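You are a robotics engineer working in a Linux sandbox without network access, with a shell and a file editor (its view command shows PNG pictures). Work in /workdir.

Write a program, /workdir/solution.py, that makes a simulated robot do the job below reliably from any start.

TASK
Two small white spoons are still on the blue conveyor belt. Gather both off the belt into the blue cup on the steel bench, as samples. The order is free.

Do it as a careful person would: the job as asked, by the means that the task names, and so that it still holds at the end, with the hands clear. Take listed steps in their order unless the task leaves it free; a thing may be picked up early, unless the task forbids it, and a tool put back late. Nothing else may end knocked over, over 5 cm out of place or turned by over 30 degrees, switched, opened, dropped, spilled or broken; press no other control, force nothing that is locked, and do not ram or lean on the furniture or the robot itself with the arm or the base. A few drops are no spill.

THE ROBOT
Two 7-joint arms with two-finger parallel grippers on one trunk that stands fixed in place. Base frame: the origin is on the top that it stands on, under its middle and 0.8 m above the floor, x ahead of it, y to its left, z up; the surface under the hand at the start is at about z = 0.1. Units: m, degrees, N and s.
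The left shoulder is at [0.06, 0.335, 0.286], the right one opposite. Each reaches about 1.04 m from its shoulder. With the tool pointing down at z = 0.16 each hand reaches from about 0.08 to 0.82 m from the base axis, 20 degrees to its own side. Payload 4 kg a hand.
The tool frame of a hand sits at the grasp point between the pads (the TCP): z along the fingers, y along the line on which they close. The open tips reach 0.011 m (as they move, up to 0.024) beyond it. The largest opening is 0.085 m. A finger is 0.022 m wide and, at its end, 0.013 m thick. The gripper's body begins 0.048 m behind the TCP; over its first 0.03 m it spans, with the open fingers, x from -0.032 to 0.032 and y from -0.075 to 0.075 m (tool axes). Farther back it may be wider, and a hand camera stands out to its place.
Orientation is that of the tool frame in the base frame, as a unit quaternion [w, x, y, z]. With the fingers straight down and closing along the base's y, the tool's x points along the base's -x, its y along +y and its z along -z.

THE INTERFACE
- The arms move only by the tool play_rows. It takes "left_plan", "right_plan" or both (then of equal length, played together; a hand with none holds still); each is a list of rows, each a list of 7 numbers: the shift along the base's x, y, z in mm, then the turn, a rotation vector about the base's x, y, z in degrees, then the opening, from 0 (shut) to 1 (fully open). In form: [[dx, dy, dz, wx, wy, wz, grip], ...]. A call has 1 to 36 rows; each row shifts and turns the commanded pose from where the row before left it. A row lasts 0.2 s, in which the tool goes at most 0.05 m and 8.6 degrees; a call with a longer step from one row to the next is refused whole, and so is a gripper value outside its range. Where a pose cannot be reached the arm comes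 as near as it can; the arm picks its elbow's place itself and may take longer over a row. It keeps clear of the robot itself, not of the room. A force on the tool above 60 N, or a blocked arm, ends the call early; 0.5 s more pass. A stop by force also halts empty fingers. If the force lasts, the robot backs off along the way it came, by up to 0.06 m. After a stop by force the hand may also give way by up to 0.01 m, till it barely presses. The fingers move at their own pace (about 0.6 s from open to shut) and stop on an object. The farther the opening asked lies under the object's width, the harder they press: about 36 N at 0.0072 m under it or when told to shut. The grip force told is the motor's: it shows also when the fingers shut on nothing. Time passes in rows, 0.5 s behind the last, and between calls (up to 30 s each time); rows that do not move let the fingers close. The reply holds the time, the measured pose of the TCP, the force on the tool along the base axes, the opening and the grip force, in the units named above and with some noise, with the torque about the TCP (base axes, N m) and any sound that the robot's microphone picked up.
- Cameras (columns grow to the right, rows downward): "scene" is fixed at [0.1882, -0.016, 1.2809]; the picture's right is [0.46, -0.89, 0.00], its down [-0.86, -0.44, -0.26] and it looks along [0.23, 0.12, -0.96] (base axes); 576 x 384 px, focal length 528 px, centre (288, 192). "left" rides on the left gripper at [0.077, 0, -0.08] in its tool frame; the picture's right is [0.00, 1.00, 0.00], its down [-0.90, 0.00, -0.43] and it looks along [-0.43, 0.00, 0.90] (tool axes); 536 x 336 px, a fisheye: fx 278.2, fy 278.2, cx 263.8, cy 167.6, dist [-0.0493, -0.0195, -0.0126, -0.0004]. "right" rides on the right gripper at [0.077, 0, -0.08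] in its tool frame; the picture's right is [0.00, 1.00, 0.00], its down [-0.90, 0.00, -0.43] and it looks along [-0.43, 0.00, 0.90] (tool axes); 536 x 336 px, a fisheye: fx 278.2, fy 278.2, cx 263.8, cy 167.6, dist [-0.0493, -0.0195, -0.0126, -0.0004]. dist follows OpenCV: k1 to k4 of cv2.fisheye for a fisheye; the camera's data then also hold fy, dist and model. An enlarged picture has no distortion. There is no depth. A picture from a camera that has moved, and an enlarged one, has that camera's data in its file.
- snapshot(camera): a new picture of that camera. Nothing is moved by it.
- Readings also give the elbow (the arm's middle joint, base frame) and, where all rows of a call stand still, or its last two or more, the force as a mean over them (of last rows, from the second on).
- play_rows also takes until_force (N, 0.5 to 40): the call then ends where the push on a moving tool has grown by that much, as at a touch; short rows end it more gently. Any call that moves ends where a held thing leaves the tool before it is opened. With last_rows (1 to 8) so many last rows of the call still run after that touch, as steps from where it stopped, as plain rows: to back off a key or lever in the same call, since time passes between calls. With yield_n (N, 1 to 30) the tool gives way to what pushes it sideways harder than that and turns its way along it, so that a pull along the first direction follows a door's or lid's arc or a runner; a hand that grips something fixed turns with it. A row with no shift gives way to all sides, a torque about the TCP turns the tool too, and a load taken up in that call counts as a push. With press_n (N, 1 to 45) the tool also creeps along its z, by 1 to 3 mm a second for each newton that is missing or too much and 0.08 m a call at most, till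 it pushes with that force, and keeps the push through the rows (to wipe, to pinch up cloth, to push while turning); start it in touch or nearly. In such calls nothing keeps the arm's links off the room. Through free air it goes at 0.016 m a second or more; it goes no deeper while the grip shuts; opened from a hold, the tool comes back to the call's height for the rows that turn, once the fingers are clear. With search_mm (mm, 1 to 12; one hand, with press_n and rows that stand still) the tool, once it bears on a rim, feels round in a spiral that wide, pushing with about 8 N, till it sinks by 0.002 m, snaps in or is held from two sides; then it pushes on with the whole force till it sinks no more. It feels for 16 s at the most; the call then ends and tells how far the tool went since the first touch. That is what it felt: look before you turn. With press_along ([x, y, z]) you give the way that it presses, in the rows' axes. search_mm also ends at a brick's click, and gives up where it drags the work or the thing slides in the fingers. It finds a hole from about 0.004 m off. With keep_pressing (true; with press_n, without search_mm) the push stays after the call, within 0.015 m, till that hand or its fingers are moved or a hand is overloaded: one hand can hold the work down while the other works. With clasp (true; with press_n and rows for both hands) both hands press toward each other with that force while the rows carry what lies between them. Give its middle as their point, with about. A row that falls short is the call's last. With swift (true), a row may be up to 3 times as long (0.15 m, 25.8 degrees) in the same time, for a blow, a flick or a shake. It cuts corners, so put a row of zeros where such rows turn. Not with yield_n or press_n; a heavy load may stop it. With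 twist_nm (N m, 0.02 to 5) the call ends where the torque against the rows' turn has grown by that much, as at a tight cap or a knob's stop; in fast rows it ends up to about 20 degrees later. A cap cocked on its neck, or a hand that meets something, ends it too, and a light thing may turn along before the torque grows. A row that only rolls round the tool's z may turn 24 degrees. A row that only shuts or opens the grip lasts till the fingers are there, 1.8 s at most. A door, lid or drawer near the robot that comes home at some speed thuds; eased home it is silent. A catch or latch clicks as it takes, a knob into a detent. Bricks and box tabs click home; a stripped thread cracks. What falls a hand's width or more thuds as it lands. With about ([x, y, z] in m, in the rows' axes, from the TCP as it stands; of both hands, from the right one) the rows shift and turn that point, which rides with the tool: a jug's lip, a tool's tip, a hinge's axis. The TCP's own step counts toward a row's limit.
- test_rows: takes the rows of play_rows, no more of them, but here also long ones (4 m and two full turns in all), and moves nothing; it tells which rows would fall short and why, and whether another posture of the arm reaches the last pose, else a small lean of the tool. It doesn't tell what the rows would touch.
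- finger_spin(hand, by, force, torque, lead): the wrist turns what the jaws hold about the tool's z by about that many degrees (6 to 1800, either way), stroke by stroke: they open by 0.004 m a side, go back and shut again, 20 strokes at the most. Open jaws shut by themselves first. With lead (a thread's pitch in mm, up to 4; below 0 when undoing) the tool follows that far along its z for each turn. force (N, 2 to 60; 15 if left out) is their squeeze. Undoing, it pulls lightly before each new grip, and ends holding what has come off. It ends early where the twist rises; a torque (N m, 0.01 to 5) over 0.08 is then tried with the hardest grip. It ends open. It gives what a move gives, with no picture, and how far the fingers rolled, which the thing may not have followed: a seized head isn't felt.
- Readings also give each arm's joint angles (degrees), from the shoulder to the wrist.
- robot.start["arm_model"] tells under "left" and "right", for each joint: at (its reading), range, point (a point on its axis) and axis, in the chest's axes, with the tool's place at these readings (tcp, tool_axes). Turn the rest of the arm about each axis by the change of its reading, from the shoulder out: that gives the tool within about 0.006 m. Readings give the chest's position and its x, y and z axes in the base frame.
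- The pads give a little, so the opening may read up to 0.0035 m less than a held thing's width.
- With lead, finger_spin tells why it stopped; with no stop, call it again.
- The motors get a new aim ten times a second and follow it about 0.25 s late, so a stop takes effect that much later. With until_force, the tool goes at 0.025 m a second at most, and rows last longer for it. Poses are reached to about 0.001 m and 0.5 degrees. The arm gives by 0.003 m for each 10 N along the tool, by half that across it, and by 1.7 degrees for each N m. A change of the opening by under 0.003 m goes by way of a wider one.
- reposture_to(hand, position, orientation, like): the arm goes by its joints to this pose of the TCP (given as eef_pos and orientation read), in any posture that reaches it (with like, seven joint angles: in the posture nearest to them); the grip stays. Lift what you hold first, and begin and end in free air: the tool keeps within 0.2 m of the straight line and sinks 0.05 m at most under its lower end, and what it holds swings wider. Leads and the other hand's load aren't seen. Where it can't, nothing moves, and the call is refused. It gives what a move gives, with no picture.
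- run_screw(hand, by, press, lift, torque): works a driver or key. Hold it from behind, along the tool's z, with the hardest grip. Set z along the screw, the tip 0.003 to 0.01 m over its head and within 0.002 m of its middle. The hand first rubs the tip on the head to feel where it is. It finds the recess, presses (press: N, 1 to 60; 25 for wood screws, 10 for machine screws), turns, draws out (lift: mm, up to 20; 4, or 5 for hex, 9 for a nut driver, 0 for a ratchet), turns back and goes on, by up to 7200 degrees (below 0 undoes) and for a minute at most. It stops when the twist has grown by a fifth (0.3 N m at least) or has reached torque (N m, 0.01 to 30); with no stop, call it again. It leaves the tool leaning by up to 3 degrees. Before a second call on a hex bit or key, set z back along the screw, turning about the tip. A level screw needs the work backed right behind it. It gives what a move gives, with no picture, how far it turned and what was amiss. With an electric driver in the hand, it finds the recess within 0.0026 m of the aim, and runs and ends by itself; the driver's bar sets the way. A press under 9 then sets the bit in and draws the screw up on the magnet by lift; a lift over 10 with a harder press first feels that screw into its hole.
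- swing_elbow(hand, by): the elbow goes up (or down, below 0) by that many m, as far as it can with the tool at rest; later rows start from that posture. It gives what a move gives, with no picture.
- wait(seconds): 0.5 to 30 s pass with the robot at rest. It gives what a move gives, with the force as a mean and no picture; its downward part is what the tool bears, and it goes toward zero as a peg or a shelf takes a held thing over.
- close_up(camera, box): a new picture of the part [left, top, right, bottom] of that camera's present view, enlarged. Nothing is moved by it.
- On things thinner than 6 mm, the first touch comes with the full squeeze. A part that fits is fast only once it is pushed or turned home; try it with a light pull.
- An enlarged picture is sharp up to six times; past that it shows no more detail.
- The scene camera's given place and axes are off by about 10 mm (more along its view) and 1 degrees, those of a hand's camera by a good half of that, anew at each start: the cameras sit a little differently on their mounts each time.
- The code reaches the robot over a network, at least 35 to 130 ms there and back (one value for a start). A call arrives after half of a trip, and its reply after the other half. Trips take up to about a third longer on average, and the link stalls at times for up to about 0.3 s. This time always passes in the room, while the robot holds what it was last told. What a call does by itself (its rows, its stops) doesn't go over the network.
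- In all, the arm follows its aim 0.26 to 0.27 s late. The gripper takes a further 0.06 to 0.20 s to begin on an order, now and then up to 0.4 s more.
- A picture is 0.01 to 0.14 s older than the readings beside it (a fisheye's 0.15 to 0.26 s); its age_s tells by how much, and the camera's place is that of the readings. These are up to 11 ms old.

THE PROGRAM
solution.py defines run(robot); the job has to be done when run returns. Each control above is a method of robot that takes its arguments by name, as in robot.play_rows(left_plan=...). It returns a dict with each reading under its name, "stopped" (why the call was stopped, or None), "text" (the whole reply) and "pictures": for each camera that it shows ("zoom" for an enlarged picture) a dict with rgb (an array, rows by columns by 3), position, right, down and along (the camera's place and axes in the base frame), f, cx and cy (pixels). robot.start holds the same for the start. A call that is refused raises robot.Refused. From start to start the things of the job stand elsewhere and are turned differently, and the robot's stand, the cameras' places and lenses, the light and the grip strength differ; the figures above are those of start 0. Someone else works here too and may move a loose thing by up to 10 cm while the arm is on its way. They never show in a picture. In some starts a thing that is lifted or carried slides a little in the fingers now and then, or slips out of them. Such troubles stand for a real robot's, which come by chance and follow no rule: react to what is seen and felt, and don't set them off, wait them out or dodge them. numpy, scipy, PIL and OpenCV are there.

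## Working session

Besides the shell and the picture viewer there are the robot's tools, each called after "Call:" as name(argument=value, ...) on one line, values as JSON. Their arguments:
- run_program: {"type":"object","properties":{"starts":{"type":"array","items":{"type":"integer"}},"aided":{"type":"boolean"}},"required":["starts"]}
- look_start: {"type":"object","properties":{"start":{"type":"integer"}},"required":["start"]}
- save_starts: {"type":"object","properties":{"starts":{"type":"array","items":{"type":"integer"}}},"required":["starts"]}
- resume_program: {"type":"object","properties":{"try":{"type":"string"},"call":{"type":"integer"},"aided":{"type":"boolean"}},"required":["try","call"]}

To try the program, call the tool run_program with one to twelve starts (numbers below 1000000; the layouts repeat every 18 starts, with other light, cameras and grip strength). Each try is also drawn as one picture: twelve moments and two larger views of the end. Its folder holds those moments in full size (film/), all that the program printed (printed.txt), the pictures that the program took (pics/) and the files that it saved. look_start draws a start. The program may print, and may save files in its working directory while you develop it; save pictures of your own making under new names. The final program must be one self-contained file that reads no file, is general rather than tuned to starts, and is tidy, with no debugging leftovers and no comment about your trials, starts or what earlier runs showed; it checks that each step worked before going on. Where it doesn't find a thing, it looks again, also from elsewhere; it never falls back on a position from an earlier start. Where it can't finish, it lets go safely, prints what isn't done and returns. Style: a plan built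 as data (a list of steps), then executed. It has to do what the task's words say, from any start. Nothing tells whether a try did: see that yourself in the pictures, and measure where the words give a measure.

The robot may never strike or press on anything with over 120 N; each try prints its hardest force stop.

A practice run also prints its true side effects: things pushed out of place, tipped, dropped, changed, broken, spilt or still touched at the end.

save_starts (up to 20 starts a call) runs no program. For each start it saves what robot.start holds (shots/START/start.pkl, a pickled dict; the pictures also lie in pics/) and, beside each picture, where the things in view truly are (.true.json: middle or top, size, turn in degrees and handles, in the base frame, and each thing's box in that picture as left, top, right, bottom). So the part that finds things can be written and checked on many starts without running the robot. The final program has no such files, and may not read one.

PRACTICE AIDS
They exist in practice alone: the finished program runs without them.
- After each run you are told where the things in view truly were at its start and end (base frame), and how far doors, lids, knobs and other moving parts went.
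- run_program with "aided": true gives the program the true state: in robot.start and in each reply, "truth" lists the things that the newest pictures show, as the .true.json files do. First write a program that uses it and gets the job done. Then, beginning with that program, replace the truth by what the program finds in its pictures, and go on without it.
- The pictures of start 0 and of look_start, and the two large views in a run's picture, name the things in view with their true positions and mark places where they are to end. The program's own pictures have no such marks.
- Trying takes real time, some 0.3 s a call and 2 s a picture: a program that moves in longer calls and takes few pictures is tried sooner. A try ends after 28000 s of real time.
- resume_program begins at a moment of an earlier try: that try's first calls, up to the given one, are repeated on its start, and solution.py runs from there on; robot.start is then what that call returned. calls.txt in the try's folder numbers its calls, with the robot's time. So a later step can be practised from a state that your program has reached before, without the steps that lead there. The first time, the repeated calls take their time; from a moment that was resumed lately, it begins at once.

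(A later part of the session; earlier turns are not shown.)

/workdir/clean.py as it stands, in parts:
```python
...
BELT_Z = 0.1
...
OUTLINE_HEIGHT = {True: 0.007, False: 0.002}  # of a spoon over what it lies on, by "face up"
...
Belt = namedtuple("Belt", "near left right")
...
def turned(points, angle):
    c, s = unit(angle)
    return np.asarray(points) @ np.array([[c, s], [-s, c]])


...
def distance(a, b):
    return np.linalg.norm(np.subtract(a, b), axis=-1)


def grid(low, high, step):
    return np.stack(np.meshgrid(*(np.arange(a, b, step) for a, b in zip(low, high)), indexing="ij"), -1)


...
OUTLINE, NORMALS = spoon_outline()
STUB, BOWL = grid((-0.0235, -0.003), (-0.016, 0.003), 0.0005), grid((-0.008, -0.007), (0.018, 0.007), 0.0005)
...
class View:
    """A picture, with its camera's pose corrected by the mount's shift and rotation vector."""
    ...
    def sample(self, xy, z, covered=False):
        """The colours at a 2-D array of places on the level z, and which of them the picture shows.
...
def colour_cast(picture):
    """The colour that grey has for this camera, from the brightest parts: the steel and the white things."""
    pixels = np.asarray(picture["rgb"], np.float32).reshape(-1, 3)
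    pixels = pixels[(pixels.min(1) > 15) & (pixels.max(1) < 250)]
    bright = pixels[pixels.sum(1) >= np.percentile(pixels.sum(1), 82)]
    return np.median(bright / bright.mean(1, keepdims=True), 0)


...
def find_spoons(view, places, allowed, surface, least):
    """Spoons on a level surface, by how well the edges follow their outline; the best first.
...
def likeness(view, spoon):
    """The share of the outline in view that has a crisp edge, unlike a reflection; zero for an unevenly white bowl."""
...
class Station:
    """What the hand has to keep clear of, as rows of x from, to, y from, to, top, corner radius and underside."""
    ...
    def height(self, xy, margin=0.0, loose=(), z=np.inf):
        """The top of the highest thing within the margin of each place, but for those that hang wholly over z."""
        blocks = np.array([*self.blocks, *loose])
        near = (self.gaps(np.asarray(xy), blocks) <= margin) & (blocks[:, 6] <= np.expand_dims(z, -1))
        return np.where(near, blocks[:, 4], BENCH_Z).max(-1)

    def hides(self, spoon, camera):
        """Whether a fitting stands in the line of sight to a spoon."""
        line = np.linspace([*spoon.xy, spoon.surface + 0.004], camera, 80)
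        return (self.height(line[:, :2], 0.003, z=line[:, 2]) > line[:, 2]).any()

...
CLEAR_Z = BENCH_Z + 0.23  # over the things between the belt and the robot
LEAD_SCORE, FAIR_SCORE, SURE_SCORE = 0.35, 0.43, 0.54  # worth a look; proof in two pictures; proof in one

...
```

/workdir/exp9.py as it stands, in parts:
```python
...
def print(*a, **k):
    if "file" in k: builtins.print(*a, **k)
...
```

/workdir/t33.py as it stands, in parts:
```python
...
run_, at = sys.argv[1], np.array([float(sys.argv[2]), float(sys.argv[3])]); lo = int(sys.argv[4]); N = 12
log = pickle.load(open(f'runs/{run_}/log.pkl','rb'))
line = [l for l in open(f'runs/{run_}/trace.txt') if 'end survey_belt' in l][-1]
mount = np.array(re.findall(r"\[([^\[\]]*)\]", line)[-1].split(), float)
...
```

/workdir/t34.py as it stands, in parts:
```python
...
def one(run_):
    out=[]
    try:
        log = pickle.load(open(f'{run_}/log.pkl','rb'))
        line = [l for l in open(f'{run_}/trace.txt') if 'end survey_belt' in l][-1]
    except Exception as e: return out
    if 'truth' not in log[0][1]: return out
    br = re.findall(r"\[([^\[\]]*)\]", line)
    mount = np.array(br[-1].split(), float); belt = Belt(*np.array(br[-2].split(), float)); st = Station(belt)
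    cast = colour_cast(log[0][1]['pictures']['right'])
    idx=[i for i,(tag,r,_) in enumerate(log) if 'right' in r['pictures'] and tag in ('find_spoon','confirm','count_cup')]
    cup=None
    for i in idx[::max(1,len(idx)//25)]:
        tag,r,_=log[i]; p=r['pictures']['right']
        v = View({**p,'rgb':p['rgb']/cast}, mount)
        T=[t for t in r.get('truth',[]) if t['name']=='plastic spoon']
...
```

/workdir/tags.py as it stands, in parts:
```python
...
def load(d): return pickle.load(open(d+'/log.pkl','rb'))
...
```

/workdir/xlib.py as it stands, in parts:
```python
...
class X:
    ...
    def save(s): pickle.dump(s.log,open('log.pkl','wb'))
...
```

View /workdir/m.png

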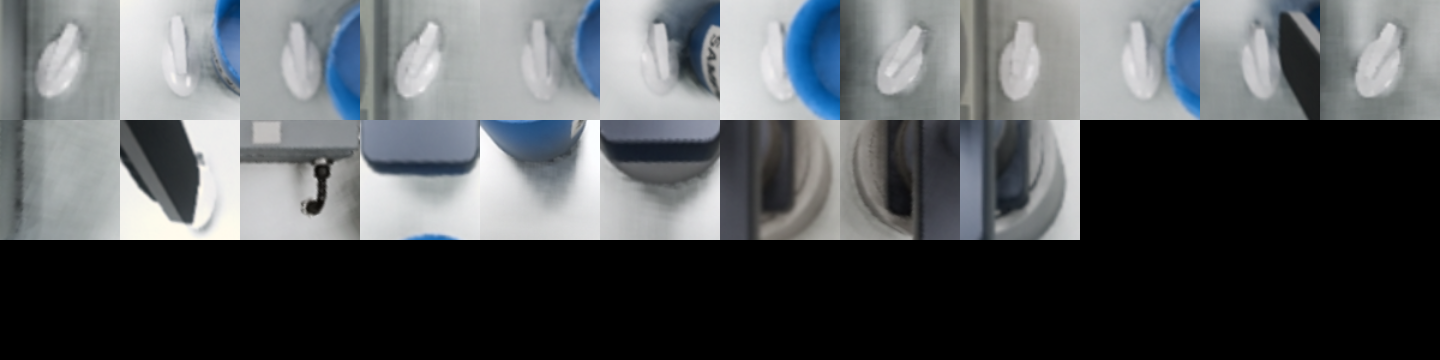

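```bash
cd /workdir; cat runs/040_start217/drops.txt | cut -c1-200; grep -n "snap\|HITCH\|^confirm\|end " runs/040_start217/trace.txt | sed -n 10,75p | cut -c1-220
```

```text
drop 1 at [-0.009 -0.058] cup [-0.198 -0.053] t 56.6
       count_cup [([0.008, -0.058, 0.003], 6.0, 180)]
   GAVE UP
drop 2 at [-0.051  0.017] cup [-0.197 -0.053] t 290.4
       count_cup [([0.007, -0.058, 0.003], 6.0, 180), ([-0.105, -0.129, 0.003], -2.0, 0)]
   GAVE UP
19:  end find_cup cpu 0.4 leads ['0.520 -0.045 272 z0.1 U 0.91', '0.583 -0.046 20 z0.1 D 0.92'] cup [0.1393 0.0027] white 0.0 in 0
22:confirm (array([ 0.583, -0.046]), 21, 0.1, 0.92)
24:   snap 7 right [([0.588, -0.038, 0.103], 22.0, 180), ([0.139, 0.003, 0.028], 12.0, 0), ([0.522, -0.039, 0.103], -87.0, 0)]
25:  end confirm cpu 2.2 leads ['0.586 -0.037 21 z0.1 D 0.94', '0.520 -0.045 272 z0.1 U 0.91'] cup [0.1393 0.0027] white 0.0 in 0
29:   snap 8 right [([0.588, -0.038, 0.103], 22.0, 180), ([0.139, 0.003, 0.028], 12.0, 0), ([0.522, -0.039, 0.103], -87.0, 0)]
34:  end grip_spoon cpu 0.3 leads ['0.520 -0.045 272 z0.1 U 0.91'] cup [0.1393 0.0027] white 0.0 in 0
37:   snap 9 right [([0.141, 0.003, 0.076], 0.0, 179), ([0.139, 0.003, 0.028], 12.0, 0), ([0.522, -0.039, 0.103], -87.0, 0)]
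40:  HITCH dropped
41:  end carry_spoon cpu 0.2 leads [] cup [0.138  0.0044] white 0.0 in 0
46:   snap 10 right [([0.146, -0.054, 0.003], 6.0, 180), ([0.139, 0.003, 0.028], 12.0, 0), ([0.522, -0.039, 0.103], -87.0, 0)]
47:  end count_cup cpu 1.9 leads ['0.145 -0.054 5 z0 D 0.47'] cup [0.1387 0.0025] white 0.0 in 0
50:   snap 11 right [([0.146, -0.054, 0.003], 6.0, 180), ([0.139, 0.003, 0.028], 12.0, 0), ([0.522, -0.039, 0.103], -87.0, 0)]
51:confirm (array([ 0.145, -0.054]), 5, 0.0, 0.47)
53:   snap 12 right [([0.146, -0.054, 0.003], 6.0, 180), ([0.139, 0.003, 0.028], 12.0, 0), ([0.522, -0.039, 0.103], -87.0, 0)]
55:   snap 13 right [([0.146, -0.054, 0.003], 6.0, 180), ([0.139, 0.003, 0.028], 12.0, 0), ([0.522, -0.039, 0.103], -87.0, 0)]
56:  end confirm cpu 2.0 leads [] cup [0.1386 0.0025] white 0.0 in 0
58:   snap 14 right [([0.146, -0.054, 0.003], 6.0, 180), ([0.139, 0.003, 0.028], 12.0, 0), ([0.522, -0.039, 0.103], -87.0, 0)]
60:   snap 15 right [([0.146, -0.054, 0.003], 6.0, 180), ([0.139, 0.003, 0.028], 12.0, 0), ([0.522, -0.039, 0.103], -87.0, 0)]
62:   snap 16 right [([0.146, -0.054, 0.003], 6.0, 180), ([0.139, 0.003, 0.028], 12.0, 0), ([0.522, -0.039, 0.103], -87.0, 0)]
64:   snap 17 right [([0.146, -0.054, 0.003], 6.0, 180), ([0.139, 0.003, 0.028], 12.0, 0), ([0.522, -0.039, 0.103], -87.0, 0)]
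66:   snap 18 right [([0.146, -0.054, 0.003], 6.0, 180), ([0.139, 0.003, 0.028], 12.0, 0), ([0.522, -0.039, 0.103], -87.0, 0)]
68:   snap 19 right [([0.146, -0.054, 0.003], 6.0, 180), ([0.139, 0.003, 0.028], 12.0, 0), ([0.522, -0.039, 0.103], -87.0, 0)]
70:   snap 20 right [([0.146, -0.054, 0.003], 6.0, 180), ([0.139, 0.003, 0.028], 12.0, 0), ([0.522, -0.039, 0.103], -87.0, 0)]
72:   snap 21 right [([0.146, -0.054, 0.003], 6.0, 180), ([0.139, 0.003, 0.028], 12.0, 0), ([0.522, -0.039, 0.103], -87.0, 0)]
74:   snap 22 right [([0.146, -0.054, 0.003], 6.0, 180), ([0.139, 0.003, 0.028], 12.0, 0), ([0.522, -0.039, 0.103], -87.0, 0)]
76:   snap 23 right [([0.146, -0.054, 0.003], 6.0, 180), ([0.139, 0.003, 0.028], 12.0, 0), ([0.522, -0.039, 0.103], -87.0, 0)]
89:   snap 24 right [([0.146, -0.054, 0.003], 6.0, 180), ([0.139, 0.003, 0.028], 12.0, 0), ([0.522, -0.039, 0.103], -87.0, 0)]
91:   snap 25 right [([0.146, -0.054, 0.003], 6.0, 180), ([0.139, 0.003, 0.028], 12.0, 0), ([0.522, -0.039, 0.103], -87.0, 0)]
92:  HITCH no spoon was found outside the cup
95:   snap 26 right [([0.146, -0.054, 0.003], 6.0, 180), ([0.139, 0.003, 0.028], 12.0, 0), ([0.522, -0.039, 0.103], -87.0, 0)]
96:  end count_cup cpu 1.5 leads ['0.145 -0.054 7 z0 D 0.46'] cup [0.1387 0.0025] white 0.0 in 0
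99:   snap 27 right [([0.146, -0.054, 0.003], 6.0, 180), ([0.139, 0.003, 0.028], 12.0, 0), ([0.522, -0.039, 0.103], -87.0, 0)]
100:confirm (array([ 0.145, -0.054]), 7, 0.0, 0.46)
102:   snap 28 right [([0.146, -0.054, 0.003], 6.0, 180), ([0.139, 0.003, 0.028], 12.0, 0), ([0.522, -0.039, 0.103], -87.0, 0)]
104:   snap 29 right [([0.146, -0.054, 0.003], 6.0, 180), ([0.139, 0.003, 0.028], 12.0, 0), ([0.522, -0.039, 0.103], -87.0, 0)]
105:  end confirm cpu 1.7 leads [] cup [0.1387 0.0025] white 0.0 in 0
107:   snap 30 right [([0.146, -0.054, 0.003], 6.0, 180), ([0.139, 0.003, 0.028], 12.0, 0), ([0.522, -0.039, 0.103], -87.0, 0)]
109:   snap 31 right [([0.146, -0.054, 0.003], 6.0, 180), ([0.139, 0.003, 0.028], 12.0, 0), ([0.522, -0.039, 0.103], -87.0, 0)]
111:   snap 32 right [([0.146, -0.054, 0.003], 6.0, 180), ([0.139, 0.003, 0.028], 12.0, 0), ([0.522, -0.039, 0.103], -87.0, 0)]
113:   snap 33 right [([0.146, -0.054, 0.003], 6.0, 180), ([0.139, 0.003, 0.028], 12.0, 0), ([0.522, -0.039, 0.103], -87.0, 0)]
115:   snap 34 right [([0.146, -0.054, 0.003], 6.0, 180), ([0.139, 0.003, 0.028], 12.0, 0), ([0.522, -0.039, 0.103], -87.0, 0)]
117:   snap 35 right [([0.146, -0.054, 0.003], 6.0, 180), ([0.139, 0.003, 0.028], 12.0, 0), ([0.522, -0.039, 0.103], -87.0, 0)]
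119:   snap 36 right [([0.146, -0.054, 0.003], 6.0, 180), ([0.139, 0.003, 0.028], 12.0, 0), ([0.522, -0.039, 0.103], -87.0, 0)]
121:   snap 37 right [([0.146, -0.054, 0.003], 6.0, 180), ([0.139, 0.003, 0.028], 12.0, 0), ([0.522, -0.039, 0.103], -87.0, 0)]
123:   snap 38 right [([0.146, -0.054, 0.003], 6.0, 180), ([0.139, 0.003, 0.028], 12.0, 0), ([0.522, -0.039, 0.103], -87.0, 0)]
125:   snap 39 right [([0.146, -0.054, 0.003], 6.0, 180), ([0.139, 0.003, 0.028], 12.0, 0), ([0.522, -0.039, 0.103], -87.0, 0)]
134:   snap 40 right [([0.146, -0.054, 0.003], 6.0, 180), ([0.139, 0.003, 0.028], 12.0, 0), ([0.522, -0.039, 0.103], -87.0, 0)]
136:   snap 41 right [([0.146, -0.054, 0.003], 6.0, 180), ([0.139, 0.003, 0.028], 12.0, 0), ([0.522, -0.039, 0.103], -87.0, 0)]
138:   snap 42 right [([0.146, -0.054, 0.003], 6.0, 180), ([0.139, 0.003, 0.028], 12.0, 0), ([0.522, -0.039, 0.103], -87.0, 0)]
139:  HITCH no spoon was found outside the cup
142:   snap 43 right [([0.146, -0.054, 0.003], 6.0, 180), ([0.139, 0.003, 0.028], 12.0, 0), ([0.522, -0.039, 0.103], -87.0, 0)]
143:  end count_cup cpu 1.1 leads ['0.145 -0.052 6 z0 D 0.64'] cup [0.1387 0.0023] white 0.0 in 0
146:   snap 44 right [([0.146, -0.054, 0.003], 6.0, 180), ([0.139, 0.003, 0.028], 12.0, 0), ([0.522, -0.039, 0.103], -87.0, 0)]
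148:   snap 45 right [([0.146, -0.054, 0.003], 6.0, 180), ([0.139, 0.003, 0.028], 12.0, 0), ([0.522, -0.039, 0.103], -87.0, 0)]
150:   snap 46 right [([0.146, -0.054, 0.003], 6.0, 180), ([0.139, 0.003, 0.028], 12.0, 0), ([0.522, -0.039, 0.103], -87.0, 0)]
151:confirm (array([ 0.522, -0.038]), 273, 0.1, 0.89)
153:   snap 47 right [([0.146, -0.054, 0.003], 6.0, 180), ([0.139, 0.003, 0.028], 12.0, 0), ([0.522, -0.039, 0.103], -87.0, 0)]
154:  end confirm cpu 1.6 leads ['0.521 -0.038 273 z0.1 U 0.90', '0.390 -0.300 188 z0.1 U 0.41'] cup [0.1387 0.0023] white 0.0 in 0
158:   snap 48 right [([0.146, -0.054, 0.003], 6.0, 180), ([0.139, 0.003, 0.028], 12.0, 0), ([0.522, -0.039, 0.103], -87.0, 0)]
163:  end grip_spoon cpu 0.2 leads ['0.390 -0.300 188 z0.1 U 0.41'] cup [0.1387 0.0023] white 0.0 in 0
166:   snap 49 right [([0.146, -0.054, 0.003], 6.0, 180), ([0.139, 0.003, 0.028], 12.0, 0), ([0.138, 0.0, 0.098], -90.0, 91)]
169:  HITCH dropped
170:  end carry_spoon cpu 0.2 leads [] cup [0.1385 0.004 ] white 0.0 in 0
175:   snap 50 right [([0.146, -0.054, 0.003], 6.0, 180), ([0.139, 0.003, 0.028], 12.0, 0), ([0.034, -0.125, 0.003], -2.0, 0)]
176:  end count_cup cpu 1.6 leads ['0.145 -0.053 5 z0 D 0.43', '0.035 -0.125 -2 z0 U 0.41'] cup [0.1387 0.0027] white 0.0 in 0
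179:   snap 51 right [([0.146, -0.054, 0.003], 6.0, 180), ([0.139, 0.003, 0.028], 12.0, 0), ([0.034, -0.125, 0.003], -2.0, 0)]
```

```bash
cd /workdir; cat > t36.py <<'E'
import pickle, sys, re, numpy as np, cv2
from PIL import Image
from clean import *
run_, at = sys.argv[1], np.array([float(sys.argv[2]), float(sys.argv[3])]); idx=[int(a) for a in sys.argv[4:]]
log = pickle.load(open(f'runs/{run_}/log.pkl','rb'))
line = [l for l in open(f'runs/{run_}/trace.txt') if 'end survey_belt' in l][-1]
br = re.findall(r"\[([^\[\]]*)\]", line)
mount = np.array(br[-1].split(), float); st = Station(Belt(*np.array(br[-2].split(), float)))
cast = colour_cast(log[0][1]['pictures']['right'])
ims=[]
for i in idx:
    tag,r,_=log[i]; p = r['pictures'].get('right')
    v = View({**p,'rgb':p['rgb']/cast}, mount)
    places = grid(at-0.05, at+0.05, 0.001)
    f = find_spoons(v, places, distance(places,at)<0.01, 0, 0.1)
    for s in f:
        z = s.surface + OUTLINE_HEIGHT[s.face_up]
        offsets = np.arange(-0.006, 0.0061, 0.0005)
        profiles = s.scale * OUTLINE[:, None] + offsets[:, None] * NORMALS[:, None]
        (rim, rs), (bowl, bs) = (v.sample(s.xy + turned(q, s.yaw), z, True) for q in (profiles, s.scale * BOWL))
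        grey, bowl = cv2.blur(rim[..., :2].mean(-1), (1, 5))[rs.all(1)], bowl[bs]
        steps, middles = np.abs(grey[:, 3:] - grey[:, :-3]), (offsets[3:] + offsets[:-3]) / 2
        crisp = (steps[:, np.abs(middles) < 0.0014].max(1) > 1.8 * steps[:, middles > 0.0035].mean(1) + 1).mean()
        print(i,tag,np.round(v.origin,2),'score %.2f like %.2f crisp %.2f seen %.2f %.2f'%(s.score,likeness(v,s),crisp,rs.all(1).mean(),bs.mean()),'even',np.round([np.percentile(bowl.min(-1),q)/np.percentile(bowl.max(-1),80) for q in (5,15,30)],2),round(s.yaw),s.face_up,round(float(s.scale),2),'hid',st.hides(s,v.origin), np.median(bowl,0))
    g = grid(at-0.044, at+0.044, 0.000333); rgb, seen = v.sample(g, 0.003, True)
    im = np.ascontiguousarray(np.clip((rgb - 60) * 1.4 * (0.6+0.4*seen[...,None]),0,255).astype(np.uint8))
    for s in f:
        for q in (s.xy + s.scale*turned(OUTLINE[::3], s.yaw) - at + 0.044)/0.000333: cv2.circle(im,(int(q[1]),int(q[0])),1,(255,0,0),-1)
    cv2.putText(im,str(i),(4,20),0,0.7,(255,0,0),2); ims.append(im[:264,:264])
N=(len(ims)+5)//6*6; ims += [ims[0]*0]*(N-len(ims))
Image.fromarray(np.vstack([np.hstack(ims[k:k+6]) for k in range(0,N,6)])).save('m.png')
E
python t36.py 040_start217 0.146 -0.054 10 11 12 13 14 15 17 24 27 28 29 30
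```

```text
10 count_cup [0.13 0.02 0.3 ] score 0.48 like 0.98 crisp 0.98 seen 0.60 0.64 even [0.89 0.92 0.95] 5 False 0.98 hid False [206.47096 206.36975 209.47256]
11 find_spoon [0.13 0.06 0.32] score 0.21 like 0.31 crisp 0.31 seen 0.43 0.47 even [0.92 0.93 0.94] 10 True 0.8 hid False [209.64244 210.29814 213.62184]
12 confirm [0.13 0.02 0.3 ] score 0.47 like 0.94 crisp 0.94 seen 0.59 0.65 even [0.85 0.91 0.95] 7 False 1.0 hid False [221.83467 221.36191 223.97581]
13 confirm [ 0.19 -0.05  0.19] score 0.49 like 0.00 crisp 0.94 seen 1.00 1.00 even [0.69 0.79 0.91] 7 False 0.93 hid False [209.50351 209.33142 211.91347]
14 confirm [0.21 0.13 0.32] score 0.21 like 0.00 crisp 0.26 seen 1.00 1.00 even [0.66 0.67 0.67] 207 False 0.83 hid True [199.51038 199.10356 195.96973]
15 confirm [0.13 0.09 0.32] score 0.19 like 0.00 crisp 0.00 seen 1.00 1.00 even [0.88 0.89 0.89] 1235 False 0.8 hid True [27.42346  30.389286 30.09985 ]
17 confirm [ 0.22 -0.03  0.32] score 0.40 like 0.00 crisp 0.80 seen 0.91 1.00 even [0.76 0.83 0.92] 7 False 0.94 hid False [197.71841 197.66936 200.41693]
24 confirm [0.11 0.05 0.32] score 0.31 like 0.00 crisp 0.76 seen 0.41 0.26 even [0.93 0.94 0.95] 8 False 0.96 hid False [216.80606 216.76596 220.73953]
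27 find_spoon [ 0.11 -0.05  0.32] score 0.71 like 0.00 crisp 0.99 seen 0.84 1.00 even [0.75 0.87 0.93] 9 False 0.97 hid False [206.84816 206.32358 209.48715]
28 confirm [0.13 0.02 0.3 ] score 0.43 like 0.98 crisp 0.98 seen 0.60 0.66 even [0.88 0.92 0.95] 6 False 0.97 hid False [211.22818 211.28699 214.17943]
29 confirm [ 0.13 -0.1   0.23] score 0.56 like 0.00 crisp 0.74 seen 1.00 1.00 even [0.71 0.84 0.93] 6 False 0.97 hid False [197.61209 197.21729 199.50854]
30 confirm [0.22 0.01 0.32] score 0.19 like 0.14 crisp 0.14 seen 1.00 1.00 even [0.91 0.92 0.92] -497 False 1.2 hid False [255.93875 250.97879 237.85269]
```

View /workdir/m.png

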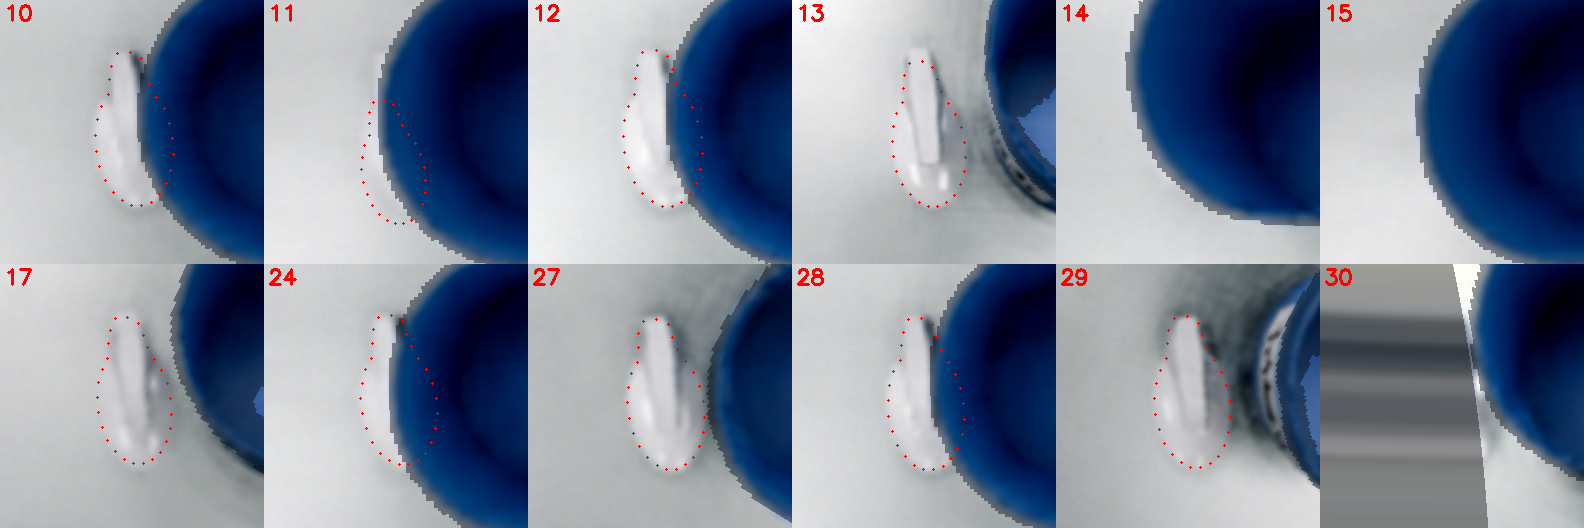

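```bash
cd /workdir; cat > t37.py <<'E'
import pickle, sys, re, glob, numpy as np, cv2, os
from multiprocessing import Pool
from clean import *
def one(run_):
    out=[]
    try:
        log = pickle.load(open(f'{run_}/log.pkl','rb'))
        line = [l for l in open(f'{run_}/trace.txt') if 'end survey_belt' in l][-1]
    except Exception as e: return out
    br = re.findall(r"\[([^\[\]]*)\]", line)
    mount = np.array(br[-1].split(), float); belt = Belt(*np.array(br[-2].split(), float)); st = Station(belt)
    cast = colour_cast(log[0][1]['pictures']['right'])
    idx=[i for i,(tag,r,_) in enumerate(log) if 'right' in r['pictures'] and tag in ('survey_belt','check_belt')]
    for i in idx[:6]:
        tag,r,_=log[i]; p=r['pictures']['right']
        v = View({**p,'rgb':p['rgb']/cast}, mount)
        c = st.corner+(0.27,-0.17); places = grid(c-0.3,c+0.3,0.001)
        allowed = st.height(places,z=BELT_Z)==BELT_Z
        for s in find_spoons(v,places,allowed,BELT_Z,0.42):
            if st.hides(s,v.origin): continue
            z = s.surface + OUTLINE_HEIGHT[s.face_up]
            offsets = np.arange(-0.006, 0.0061, 0.0005)
            profiles = s.scale * OUTLINE[:, None] + offsets[:, None] * NORMALS[:, None]
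            (rim, rs), (bowl, bs) = (v.sample(s.xy + turned(q, s.yaw), z) for q in (profiles, s.scale * BOWL))
            if min(rs.all(1).mean(), bs.mean()) < 0.4: continue
            grey, bowl = cv2.blur(rim[..., :2].mean(-1), (1, 5))[rs.all(1)], bowl[bs]
            steps, middles = np.abs(grey[:, 3:] - grey[:, :-3]), (offsets[3:] + offsets[:-3]) / 2
            crisp = (steps[:, np.abs(middles) < 0.0014].max(1) > 1.8 * steps[:, middles > 0.0035].mean(1) + 1).mean()
            if s.score*crisp<0.35: continue
            e=[np.percentile(bowl.min(-1),q)/np.percentile(bowl.max(-1),80) for q in (5,15,25)]
            out.append((run_[5:],i,tag,round(float(s.score*crisp),2),np.round(e,2).tolist(),np.round(s.xy-st.corner,3).tolist()))
    return out
if __name__=='__main__':
    runs=sorted(r for r in glob.glob('runs/03[39]*')+glob.glob('runs/040*') if os.path.exists(r+'/log.pkl'))
    with Pool(2) as p: res=sum(p.map(one,runs,1),[])
    print(len(runs),len(res))
    good=[r for r in res if r[3]>0.65]; print('good',len(good),np.percentile([r[4] for r in good],[0,5,50],axis=0))
    for r in res:
        if r[3]<=0.65: print(r)
E
time timeout 570 python t37.py
```

```text
9 87
good 49 [[0.87       0.88999999 0.91000003]
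 [0.88399999 0.91400002 0.94      ]
 [0.94       0.94999999 0.95999998]]
('039_start151', 2, 'survey_belt', 0.4, [0.8600000143051147, 0.9100000262260437, 0.9200000166893005], [0.057, -0.359])
('039_start151', 20, 'check_belt', 0.42, [0.8799999952316284, 0.9100000262260437, 0.9300000071525574], [0.057, -0.359])
('039_start217', 4, 'survey_belt', 0.37, [0.27000001072883606, 0.3799999952316284, 0.47999998927116394], [0.08, -0.008])
('039_start260', 2, 'survey_belt', 0.45, [0.699999988079071, 0.9100000262260437, 0.9399999976158142], [0.055, -0.355])
('039_start260', 3, 'survey_belt', 0.37, [0.49000000953674316, 0.5299999713897705, 0.5699999928474426], [0.298, -0.093])
('039_start260', 4, 'survey_belt', 0.4, [0.3199999928474426, 0.47999998927116394, 0.7400000095367432], [0.065, -0.359])
('039_start260', 4, 'survey_belt', 0.37, [0.5, 0.5199999809265137, 0.5400000214576721], [0.223, -0.029])
('039_start260', 17, 'check_belt', 0.35, [0.6200000047683716, 0.6399999856948853, 0.6499999761581421], [0.274, -0.117])
('039_start260', 17, 'check_belt', 0.42, [0.8899999856948853, 0.9300000071525574, 0.9399999976158142], [0.058, -0.355])
('039_start275', 2, 'survey_belt', 0.42, [0.550000011920929, 0.6100000143051147, 0.6600000262260437], [0.402, -0.046])
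('039_start275', 2, 'survey_belt', 0.42, [0.8999999761581421, 0.9200000166893005, 0.9300000071525574], [0.255, -0.097])
('039_start275', 2, 'survey_belt', 0.39, [0.6100000143051147, 0.6499999761581421, 0.6800000071525574], [0.262, -0.323])
('039_start275', 3, 'survey_belt', 0.65, [0.8799999952316284, 0.9599999785423279, 0.9599999785423279], [0.354, -0.177])
('039_start275', 3, 'survey_belt', 0.37, [0.6000000238418579, 0.6499999761581421, 0.7599999904632568], [0.062, -0.35])
('039_start275', 4, 'survey_belt', 0.38, [0.9200000166893005, 0.9399999976158142, 0.949999988079071], [0.067, -0.357])
('039_start275', 23, 'check_belt', 0.38, [0.75, 0.8199999928474426, 0.8799999952316284], [-0.011, -0.286])
('039_start275', 23, 'check_belt', 0.41, [0.8299999833106995, 0.8999999761581421, 0.9200000166893005], [0.058, -0.359])
('039_start275', 25, 'check_belt', 0.42, [0.15000000596046448, 0.18000000715255737, 0.2199999988079071], [0.158, -0.009])
('039_start286', 2, 'survey_belt', 0.4, [0.44999998807907104, 0.6899999976158142, 0.8500000238418579], [0.047, -0.358])
('039_start286', 3, 'survey_belt', 0.64, [0.9599999785423279, 0.9700000286102295, 0.9700000286102295], [0.256, -0.205])
('039_start286', 4, 'survey_belt', 0.37, [0.5799999833106995, 0.5899999737739563, 0.6100000143051147], [0.22, -0.028])
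('039_start286', 17, 'check_belt', 0.42, [0.4000000059604645, 0.6299999952316284, 0.8100000023841858], [0.049, -0.357])
('039_start296', 2, 'survey_belt', 0.47, [0.8399999737739563, 0.9399999976158142, 0.949999988079071], [0.054, -0.356])
('039_start296', 2, 'survey_belt', 0.43, [0.8299999833106995, 0.8899999856948853, 0.9300000071525574], [-0.012, -0.277])
('039_start296', 17, 'check_belt', 0.36, [0.3400000035762787, 0.5099999904632568, 0.6499999761581421], [0.546, -0.168])
('039_start296', 17, 'check_belt', 0.42, [0.8899999856948853, 0.9399999976158142, 0.949999988079071], [0.054, -0.356])
('039_start296', 18, 'check_belt', 0.36, [0.4699999988079071, 0.6299999952316284, 0.7400000095367432], [0.512, -0.349])
('039_start296', 19, 'check_belt', 0.36, [0.5199999809265137, 0.5299999713897705, 0.550000011920929], [0.226, -0.028])
('039_start296', 19, 'check_belt', 0.36, [0.49000000953674316, 0.5400000214576721, 0.6100000143051147], [0.338, -0.322])
('040_start217', 4, 'survey_belt', 0.41, [0.23999999463558197, 0.3700000047683716, 0.44999998807907104], [0.079, -0.009])
('040_start260', 2, 'survey_belt', 0.37, [0.6499999761581421, 0.6800000071525574, 0.7599999904632568], [0.386, 0.009])
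('040_start260', 2, 'survey_belt', 0.42, [0.699999988079071, 0.9300000071525574, 0.949999988079071], [0.054, -0.357])
('040_start260', 3, 'survey_belt', 0.38, [0.46000000834465027, 0.5099999904632568, 0.5600000023841858], [0.074, -0.345])
('040_start260', 4, 'survey_belt', 0.46, [0.3499999940395355, 0.5699999928474426, 0.8100000023841858], [0.065, -0.359])
('040_start260', 4, 'survey_belt', 0.38, [0.5099999904632568, 0.5199999809265137, 0.5400000214576721], [0.223, -0.029])
('040_start286', 2, 'survey_belt', 0.42, [0.8700000047683716, 0.9200000166893005, 0.9300000071525574], [0.046, -0.357])
('040_start286', 3, 'survey_belt', 0.61, [0.9599999785423279, 0.9700000286102295, 0.9700000286102295], [0.255, -0.205])
('040_start286', 4, 'survey_belt', 0.35, [0.5799999833106995, 0.5899999737739563, 0.6000000238418579], [0.22, -0.028])
real	1m45.785s
user	2m37.675s
sys	0m17.969s
```

```bash
cd /workdir; cat > t38.py <<'E'
import pickle, sys, re, numpy as np, cv2
from PIL import Image
from clean import *
ims=[]
for run_,i in (('039_start296',2),('039_start296',4),('039_start260',2),('039_start151',2)):
    log = pickle.load(open(f'runs/{run_}/log.pkl','rb'))
    line = [l for l in open(f'runs/{run_}/trace.txt') if 'end survey_belt' in l][-1]
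    br = re.findall(r"\[([^\[\]]*)\]", line)
    mount = np.array(br[-1].split(), float); st = Station(Belt(*np.array(br[-2].split(), float)))
    v = View(log[i][1]['pictures']['right'], mount); at=st.corner+(0.03,-0.33)
    g = grid(at-0.1, at+0.1, 0.0005); im = np.clip(v.sample(g, 0.104)[0],0,255).astype(np.uint8)[:400,:400].copy()
    for q in ((0.055,-0.357),(-0.012,-0.28)):
        q=(st.corner+q-at+0.1)/0.0005; cv2.circle(im,(int(q[1]),int(q[0])),4,(255,0,0),1)
    ims.append(im[::-1,::-1])
Image.fromarray(np.hstack(ims)).save('m.png')
E
python t38.py
```

```text
(no output)
```

View /workdir/m.png

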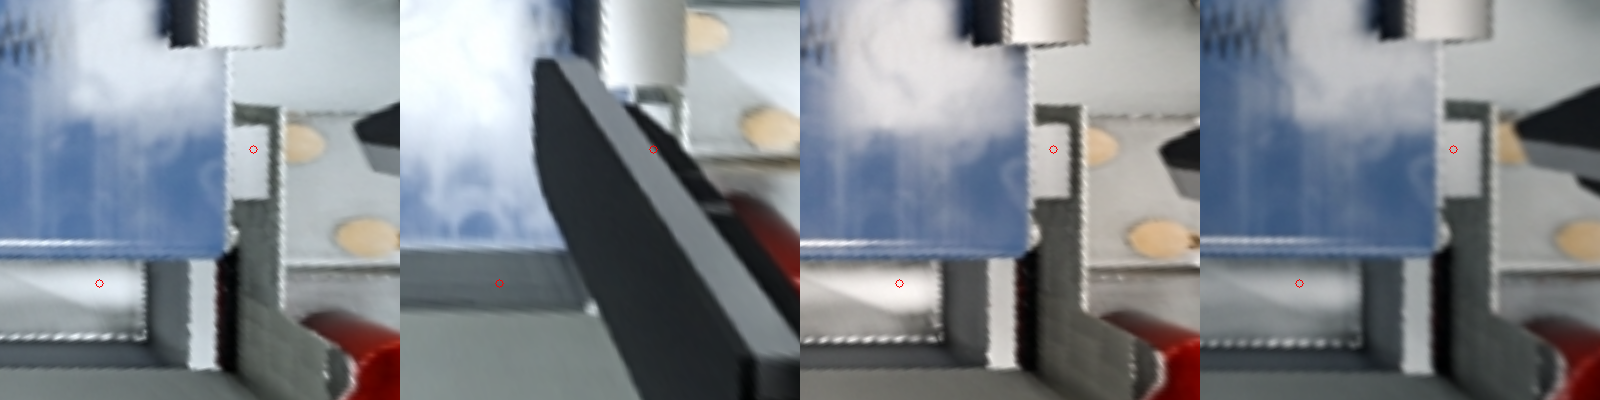

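```bash
cd /workdir; sed -n 175,225p runs/040_start217/trace.txt | cut -c1-260; echo; cat runs/040_start260/drops.txt runs/040_start286/drops.txt | cut -c1-220
```

```text
   snap 50 right [([0.146, -0.054, 0.003], 6.0, 180), ([0.139, 0.003, 0.028], 12.0, 0), ([0.034, -0.125, 0.003], -2.0, 0)]
  end count_cup cpu 1.6 leads ['0.145 -0.053 5 z0 D 0.43', '0.035 -0.125 -2 z0 U 0.41'] cup [0.1387 0.0027] white 0.0 in 0
find_spoon
   298.5 r n6 [0.1404, -0.0129, 0.2302] w 0.085 j7 -13.9 F [0.6, 0.2, -1.1]  
   snap 51 right [([0.146, -0.054, 0.003], 6.0, 180), ([0.139, 0.003, 0.028], 12.0, 0), ([0.034, -0.125, 0.003], -2.0, 0)]
confirm (array([ 0.035, -0.125]), -1, 0.0, 0.72)
   302.2 r n7 [0.1383, -0.0593, 0.2112] w 0.085 j7 -11.3 F [-0.6, 0.3, 0.3]  
   snap 52 right [([0.146, -0.054, 0.003], 6.0, 180), ([0.139, 0.003, 0.028], 12.0, 0), ([0.034, -0.125, 0.003], -2.0, 0)]
   306.3 r n16 [0.0619, -0.1246, 0.0985] w 0.085 j7 18.3 F [0.8, 0.9, -0.7]  
   snap 53 right [([0.146, -0.054, 0.003], 6.0, 180), ([0.139, 0.003, 0.028], 12.0, 0), ([0.034, -0.125, 0.003], -2.0, 0)]
  end confirm cpu 2.2 leads ['0.034 -0.125 -1 z0 U 0.85', '0.140 -0.056 8 z0 U 0.53'] cup [0.1388 0.0029] white 0.0 in 0
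grip_spoon
   test: right hand would fall short: row 3, 4 (row 3: joint 4 at its end (1 is at the shoulder); short by 0.046 m and 0.0 degrees; no clear posture reaches the last pose from here; it does with the tool turne
   test: right hand would fall short: row 4, 5, 6 (row 4: joint 4 at its end (1 is at the shoulder); short by 0.019 m and 29.0 degrees; no clear posture reaches the last pose from here; it does with the tool t
   test: right hand would fall short: row 4, 5, 6 (row 4: joint 4 at its end (1 is at the shoulder); short by 0.021 m and 31.0 degrees; no clear posture reaches the last pose from here; it does with the tool t
  HITCH no grip on the spoon was in reach
  end grip_spoon cpu 0.0 leads ['0.034 -0.125 -1 z0 U 0.85', '0.140 -0.056 8 z0 U 0.53'] cup [0.1388 0.0029] white 0.0 in 0
count_cup
find_spoon
confirm (array([ 0.034, -0.125]), -1, 0.0, 0.85)
   312.8 r n16 [0.1377, -0.0603, 0.2107] w 0.085 j7 -10.4 F [-0.6, 0.1, 0.5]  
   snap 54 right [([0.146, -0.054, 0.003], 6.0, 180), ([0.139, 0.003, 0.028], 12.0, 0), ([0.034, -0.125, 0.003], -2.0, 0)]
   318.1 r n22 [0.0534, -0.1042, 0.0991] w 0.085 j7 58.3 F [1.5, 0.0, 0.6]  
   snap 55 right [([0.146, -0.054, 0.003], 6.0, 180), ([0.139, 0.003, 0.028], 12.0, 0), ([0.034, -0.125, 0.003], -2.0, 0)]
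  end confirm cpu 2.0 leads ['0.035 -0.125 -1 z0 U 0.76', '0.140 -0.056 8 z0 U 0.53'] cup [0.1389 0.0027] white 0.0 in 0
grip_spoon
   test: right hand would fall short: row 4, 5 (row 4: joint 4 at its end (1 is at the shoulder); short by 0.021 m and 16.0 degrees; no clear posture reaches the last pose from here; it does with the tool turn
   test: right hand would fall short: row 5, 6, 7 (row 5: joint 4 at its end (1 is at the shoulder); short by 0.005 m and 7.0 degrees; no clear posture reaches the last pose from here; it does with the tool tu
   test: right hand would fall short: row 3, 4 (row 3: joint 4 at its end (1 is at the shoulder); short by 0.023 m and 15.0 degrees; no clear posture reaches the last pose from here; it does with the tool turn
   test: right hand would fall short: row 5, 6, 7 (row 5: joint 4 at its end (1 is at the shoulder); short by 0.006 m and 11.0 degrees; no clear posture reaches the last pose from here; it does with the tool t
   test: right hand would fall short: row 4, 5 (row 4: joint 4 at its end (1 is at the shoulder); short by 0.021 m and 16.0 degrees; no clear posture reaches the last pose from here; it does with the tool turn
   test: right hand would fall short: row 5, 6, 7 (row 5: joint 4 at its end (1 is at the shoulder); short by 0.005 m and 7.0 degrees; no clear posture reaches the last pose from here; it does with the tool tu
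   test: right hand would fall short: row 3, 4 (row 3: joint 4 at its end (1 is at the shoulder); short by 0.023 m and 15.0 degrees; no clear posture reaches the last pose from here; it does with the tool turn
   test: right hand would fall short: row 5, 6, 7 (row 5: joint 4 at its end (1 is at the shoulder); short by 0.006 m and 11.0 degrees; no clear posture reaches the last pose from here; it does with the tool t
  HITCH no grip on the spoon was in reach
  end grip_spoon cpu 0.1 leads ['0.035 -0.125 -1 z0 U 0.76', '0.140 -0.056 8 z0 U 0.53'] cup [0.1389 0.0027] white 0.0 in 0
count_cup
find_spoon
confirm (array([ 0.035, -0.125]), -1, 0.0, 0.76)
   326.0 r n22 [0.1383, -0.0598, 0.2093] w 0.085 j7 -9.6 F [-0.3, 0.2, -0.2]  
   snap 56 right [([0.146, -0.054, 0.003], 6.0, 180), ([0.139, 0.003, 0.028], 12.0, 0), ([0.034, -0.125, 0.003], -2.0, 0)]
   332.8 r n29 [0.0313, -0.0992, 0.1005] w 0.085 j7 96.0 F [-0.2, -0.2, -0.2]  
   snap 57 right [([0.146, -0.054, 0.003], 6.0, 180), ([0.139, 0.003, 0.028], 12.0, 0), ([0.034, -0.125, 0.003], -2.0, 0)]
  end confirm cpu 2.6 leads ['0.035 -0.125 -1 z0 U 0.71', '0.140 -0.056 8 z0 U 0.53'] cup [0.1388 0.0027] white 0.0 in 0
grip_spoon
   test: right hand would fall short: row 6, 7, 8 (row 6: joint 4 at its end (1 is at the shoulder); short by 0.004 m and 8.0 degrees; no clear posture reaches the last pose from here; it does with the tool tu
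   test: right hand would fall short: row 3, 4 (row 3: joint 4 at its end (1 is at the shoulder); short by 0.02 m and 3.0 degrees; no clear posture reaches the last pose from here; it does with the tool turned
   test: right hand would fall short: row 6, 7, 8 (row 6: joint 4 at its end (1 is at the shoulder); short by 0.003 m and 4.0 degrees; no clear posture reaches the last pose from here; it does with the tool tu
   test: right hand would fall short: row 5, 6 (row 5: joint 4 at its end (1 is at the shoulder); short by 0.017 m and 25.0 degrees; no clear posture reaches the last pose from here; it does with the tool turn
   test: right hand would fall short: row 6, 7, 8 (row 6: joint 4 at its end (1 is at the shoulder); short by 0.004 m and 8.0 degrees; no clear posture reaches the last pose from here; it does with the tool tu
   test: right hand would fall short: row 3, 4 (row 3: joint 4 at its end (1 is at the shoulder); short by 0.02 m and 3.0 degrees; no clear posture reaches the last pose from here; it does with the tool turned

drop 1 at [-0.01   0.051] cup [-0.178  0.281] t 65.7
       count_cup [([-0.001, 0.122, 0.003], -144.0, 180)]
   GAVE UP
drop 2 at [0.043 0.   ] cup [-0.177  0.28 ] t 280.1
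       count_cup [([0.116, 0.013, 0.003], 63.0, 0), ([-0.002, 0.123, 0.003], -144.0, 180)]
       confirm [([0.118, -0.018, 0.003], 66.0, 0), ([-0.002, 0.123, 0.003], -144.0, 180)]
       confirm [([0.107, -0.058, 0.003], 26.0, 0), ([-0.002, 0.123, 0.003], -144.0, 180)]
   recovered at [ 0.112 -0.054] t 374.7
drop 3 at [-0.026  0.048] cup [-0.177  0.28 ] t 380.9
       count_cup [([-0.01, 0.145, 0.003], -125.0, 0), ([-0.001, 0.123, 0.003], -144.0, 180)]
   GAVE UP
drop 1 at [-0.016 -0.057] cup [-0.104  0.137] t 56.8
       count_cup [([-0.032, -0.09, 0.003], 52.0, 0)]
       confirm [([-0.076, -0.098, 0.003], 99.0, 0)]
   recovered at [-0.077 -0.089] t 135.6
drop 2 at [-0.015 -0.045] cup [-0.104  0.137] t 141.7
       count_cup [([-0.028, -0.107, 0.003], -40.0, 0)]
       confirm [([-0.08, -0.099, 0.003], -39.0, 0)]
   recovered at [-0.075 -0.103] t 204.3
drop 3 at [0.024 0.04 ] cup [-0.104  0.137] t 211.9
       count_cup [([0.087, 0.112, 0.004], 159.0, 20)]
   GAVE UP
drop 4 at [0.044 0.003] cup [-0.104  0.136] t 441.1
       count_cup [([0.143, -0.007, 0.003], 170.0, 0), ([0.087, 0.113, 0.004], 159.0, 20)]
   recovered at [ 0.138 -0.006] t 474.9
```

```bash
cd /workdir; python - <<'E'
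import pickle, numpy as np
from scipy.spatial.transform import Rotation as R
s=pickle.load(open('shots/217/start.pkl','rb'))
m=s['arm_model']['right']; print({k:v for k,v in m.items() if k!='joints'})
J=m['joints']
for j in J: print(j)
P=[np.array(j['point']) for j in J]; A=[np.array(j['axis']) for j in J]
def near(i,k):
    a=np.linalg.lstsq(np.column_stack([A[i],-A[k]]),P[k]-P[i],rcond=None)[0]; return P[i]+a[0]*A[i], P[k]+a[1]*A[k]
sh=near(0,1); wr=near(5,6); print(sh,wr,near(4,5))
w=wr[0]; print('wrist to tcp',np.linalg.norm(w-np.array(m['tcp'])))
for q in J[3]['range']:
    w2=P[3]+R.from_rotvec(A[3]*np.radians(q-J[3]['at'])).apply(w-P[3]); print(q,np.linalg.norm(w2-sh[0]))
E
```

```text
{'at': [-37.29, 34.55, -81.74, 81.49, 34.18, 92.32, 138.84], 'range': [[-175.0, 175.0], [-126.0, 126.0], [-175.0, 175.0], [2.0, 145.0], [-175.0, 175.0], [-117.0, 117.0], [-175.0, 175.0]], 'point': [[0.06, -0.33, -0.1283], [0.0567, -0.3343, 0.0], [0.1478, -0.4116, 0.1733], [0.2392, -0.48, 0.3502], [0.3925, -0.3392, 0.3623], [0.4721, -0.2695, 0.3667], [0.4721, -0.2693, 0.1993]], 'axis': [[0.0, 0.0, 1.0], [0.6058, 0.7956, 0.0], [-0.4512, 0.3436, -0.8236], [-0.5615, 0.608, 0.5613], [-0.7528, -0.657, -0.0413], [-0.6576, 0.7534, -0.0001], [-0.0007, -0.0005, 1.0]], 'slides': [False, False, False, False, False, False, False], 'tcp': [0.4722, -0.2692, 0.0572], 'tool_axes': [[-1.0, 0.0008, -0.0007], [0.0008, 1.0, 0.0005], [0.0007, 0.0005, -1.0]]}Traceback (most recent call last):
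  File "<stdin>", line 5, in <module>
KeyError: 'joints'
```

```bash
cd /workdir; python - <<'E'
import pickle, numpy as np
from scipy.spatial.transform import Rotation as R
s=pickle.load(open('shots/217/start.pkl','rb'))
m=s['arm_model']['right']
P=np.array(m['point']); A=np.array(m['axis'])
def near(i,k):
    a=np.linalg.lstsq(np.column_stack([A[i],-A[k]]),P[k]-P[i],rcond=None)[0]; return P[i]+a[0]*A[i], P[k]+a[1]*A[k]
sh=near(0,1); wr=near(5,6); print(sh,wr,near(4,5), s['chest position'])
w=wr[0]; print('wrist to tcp',np.linalg.norm(w-np.array(m['tcp'])))
for q in m['range'][3]+[140,142]:
    for sg in (1,):
        w2=P[3]+R.from_rotvec(A[3]*np.radians(sg*(q-m['at'][3]))).apply(w-P[3]); print(q,np.linalg.norm(w2-sh[0]))
import glob
print(sorted(set(tuple(np.round(pickle.load(open(f,'rb'))['chest position'],3)) for f in glob.glob('shots/2[0-1]*/start.pkl'))))
E
```

```text
(array([ 0.06, -0.33,  0.  ]), array([ 0.05998366, -0.32998756,  0.        ])) (array([ 0.47199171, -0.26937594,  0.36669998]), array([ 0.47198282, -0.2693837 ,  0.36669997])) (array([ 0.47221466, -0.26962969,  0.36667329]), array([ 0.47221383, -0.26963041,  0.36670002])) [0.0, -0.0001, 0.2857]
wrist to tcp 0.30950010362591523
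2.0 0.7350131469781062
145.0 0.23486361588836333
140 0.2620895075608294
142 0.25116410676427725
[(np.float64(-0.0), np.float64(-0.0), np.float64(0.286))]
```

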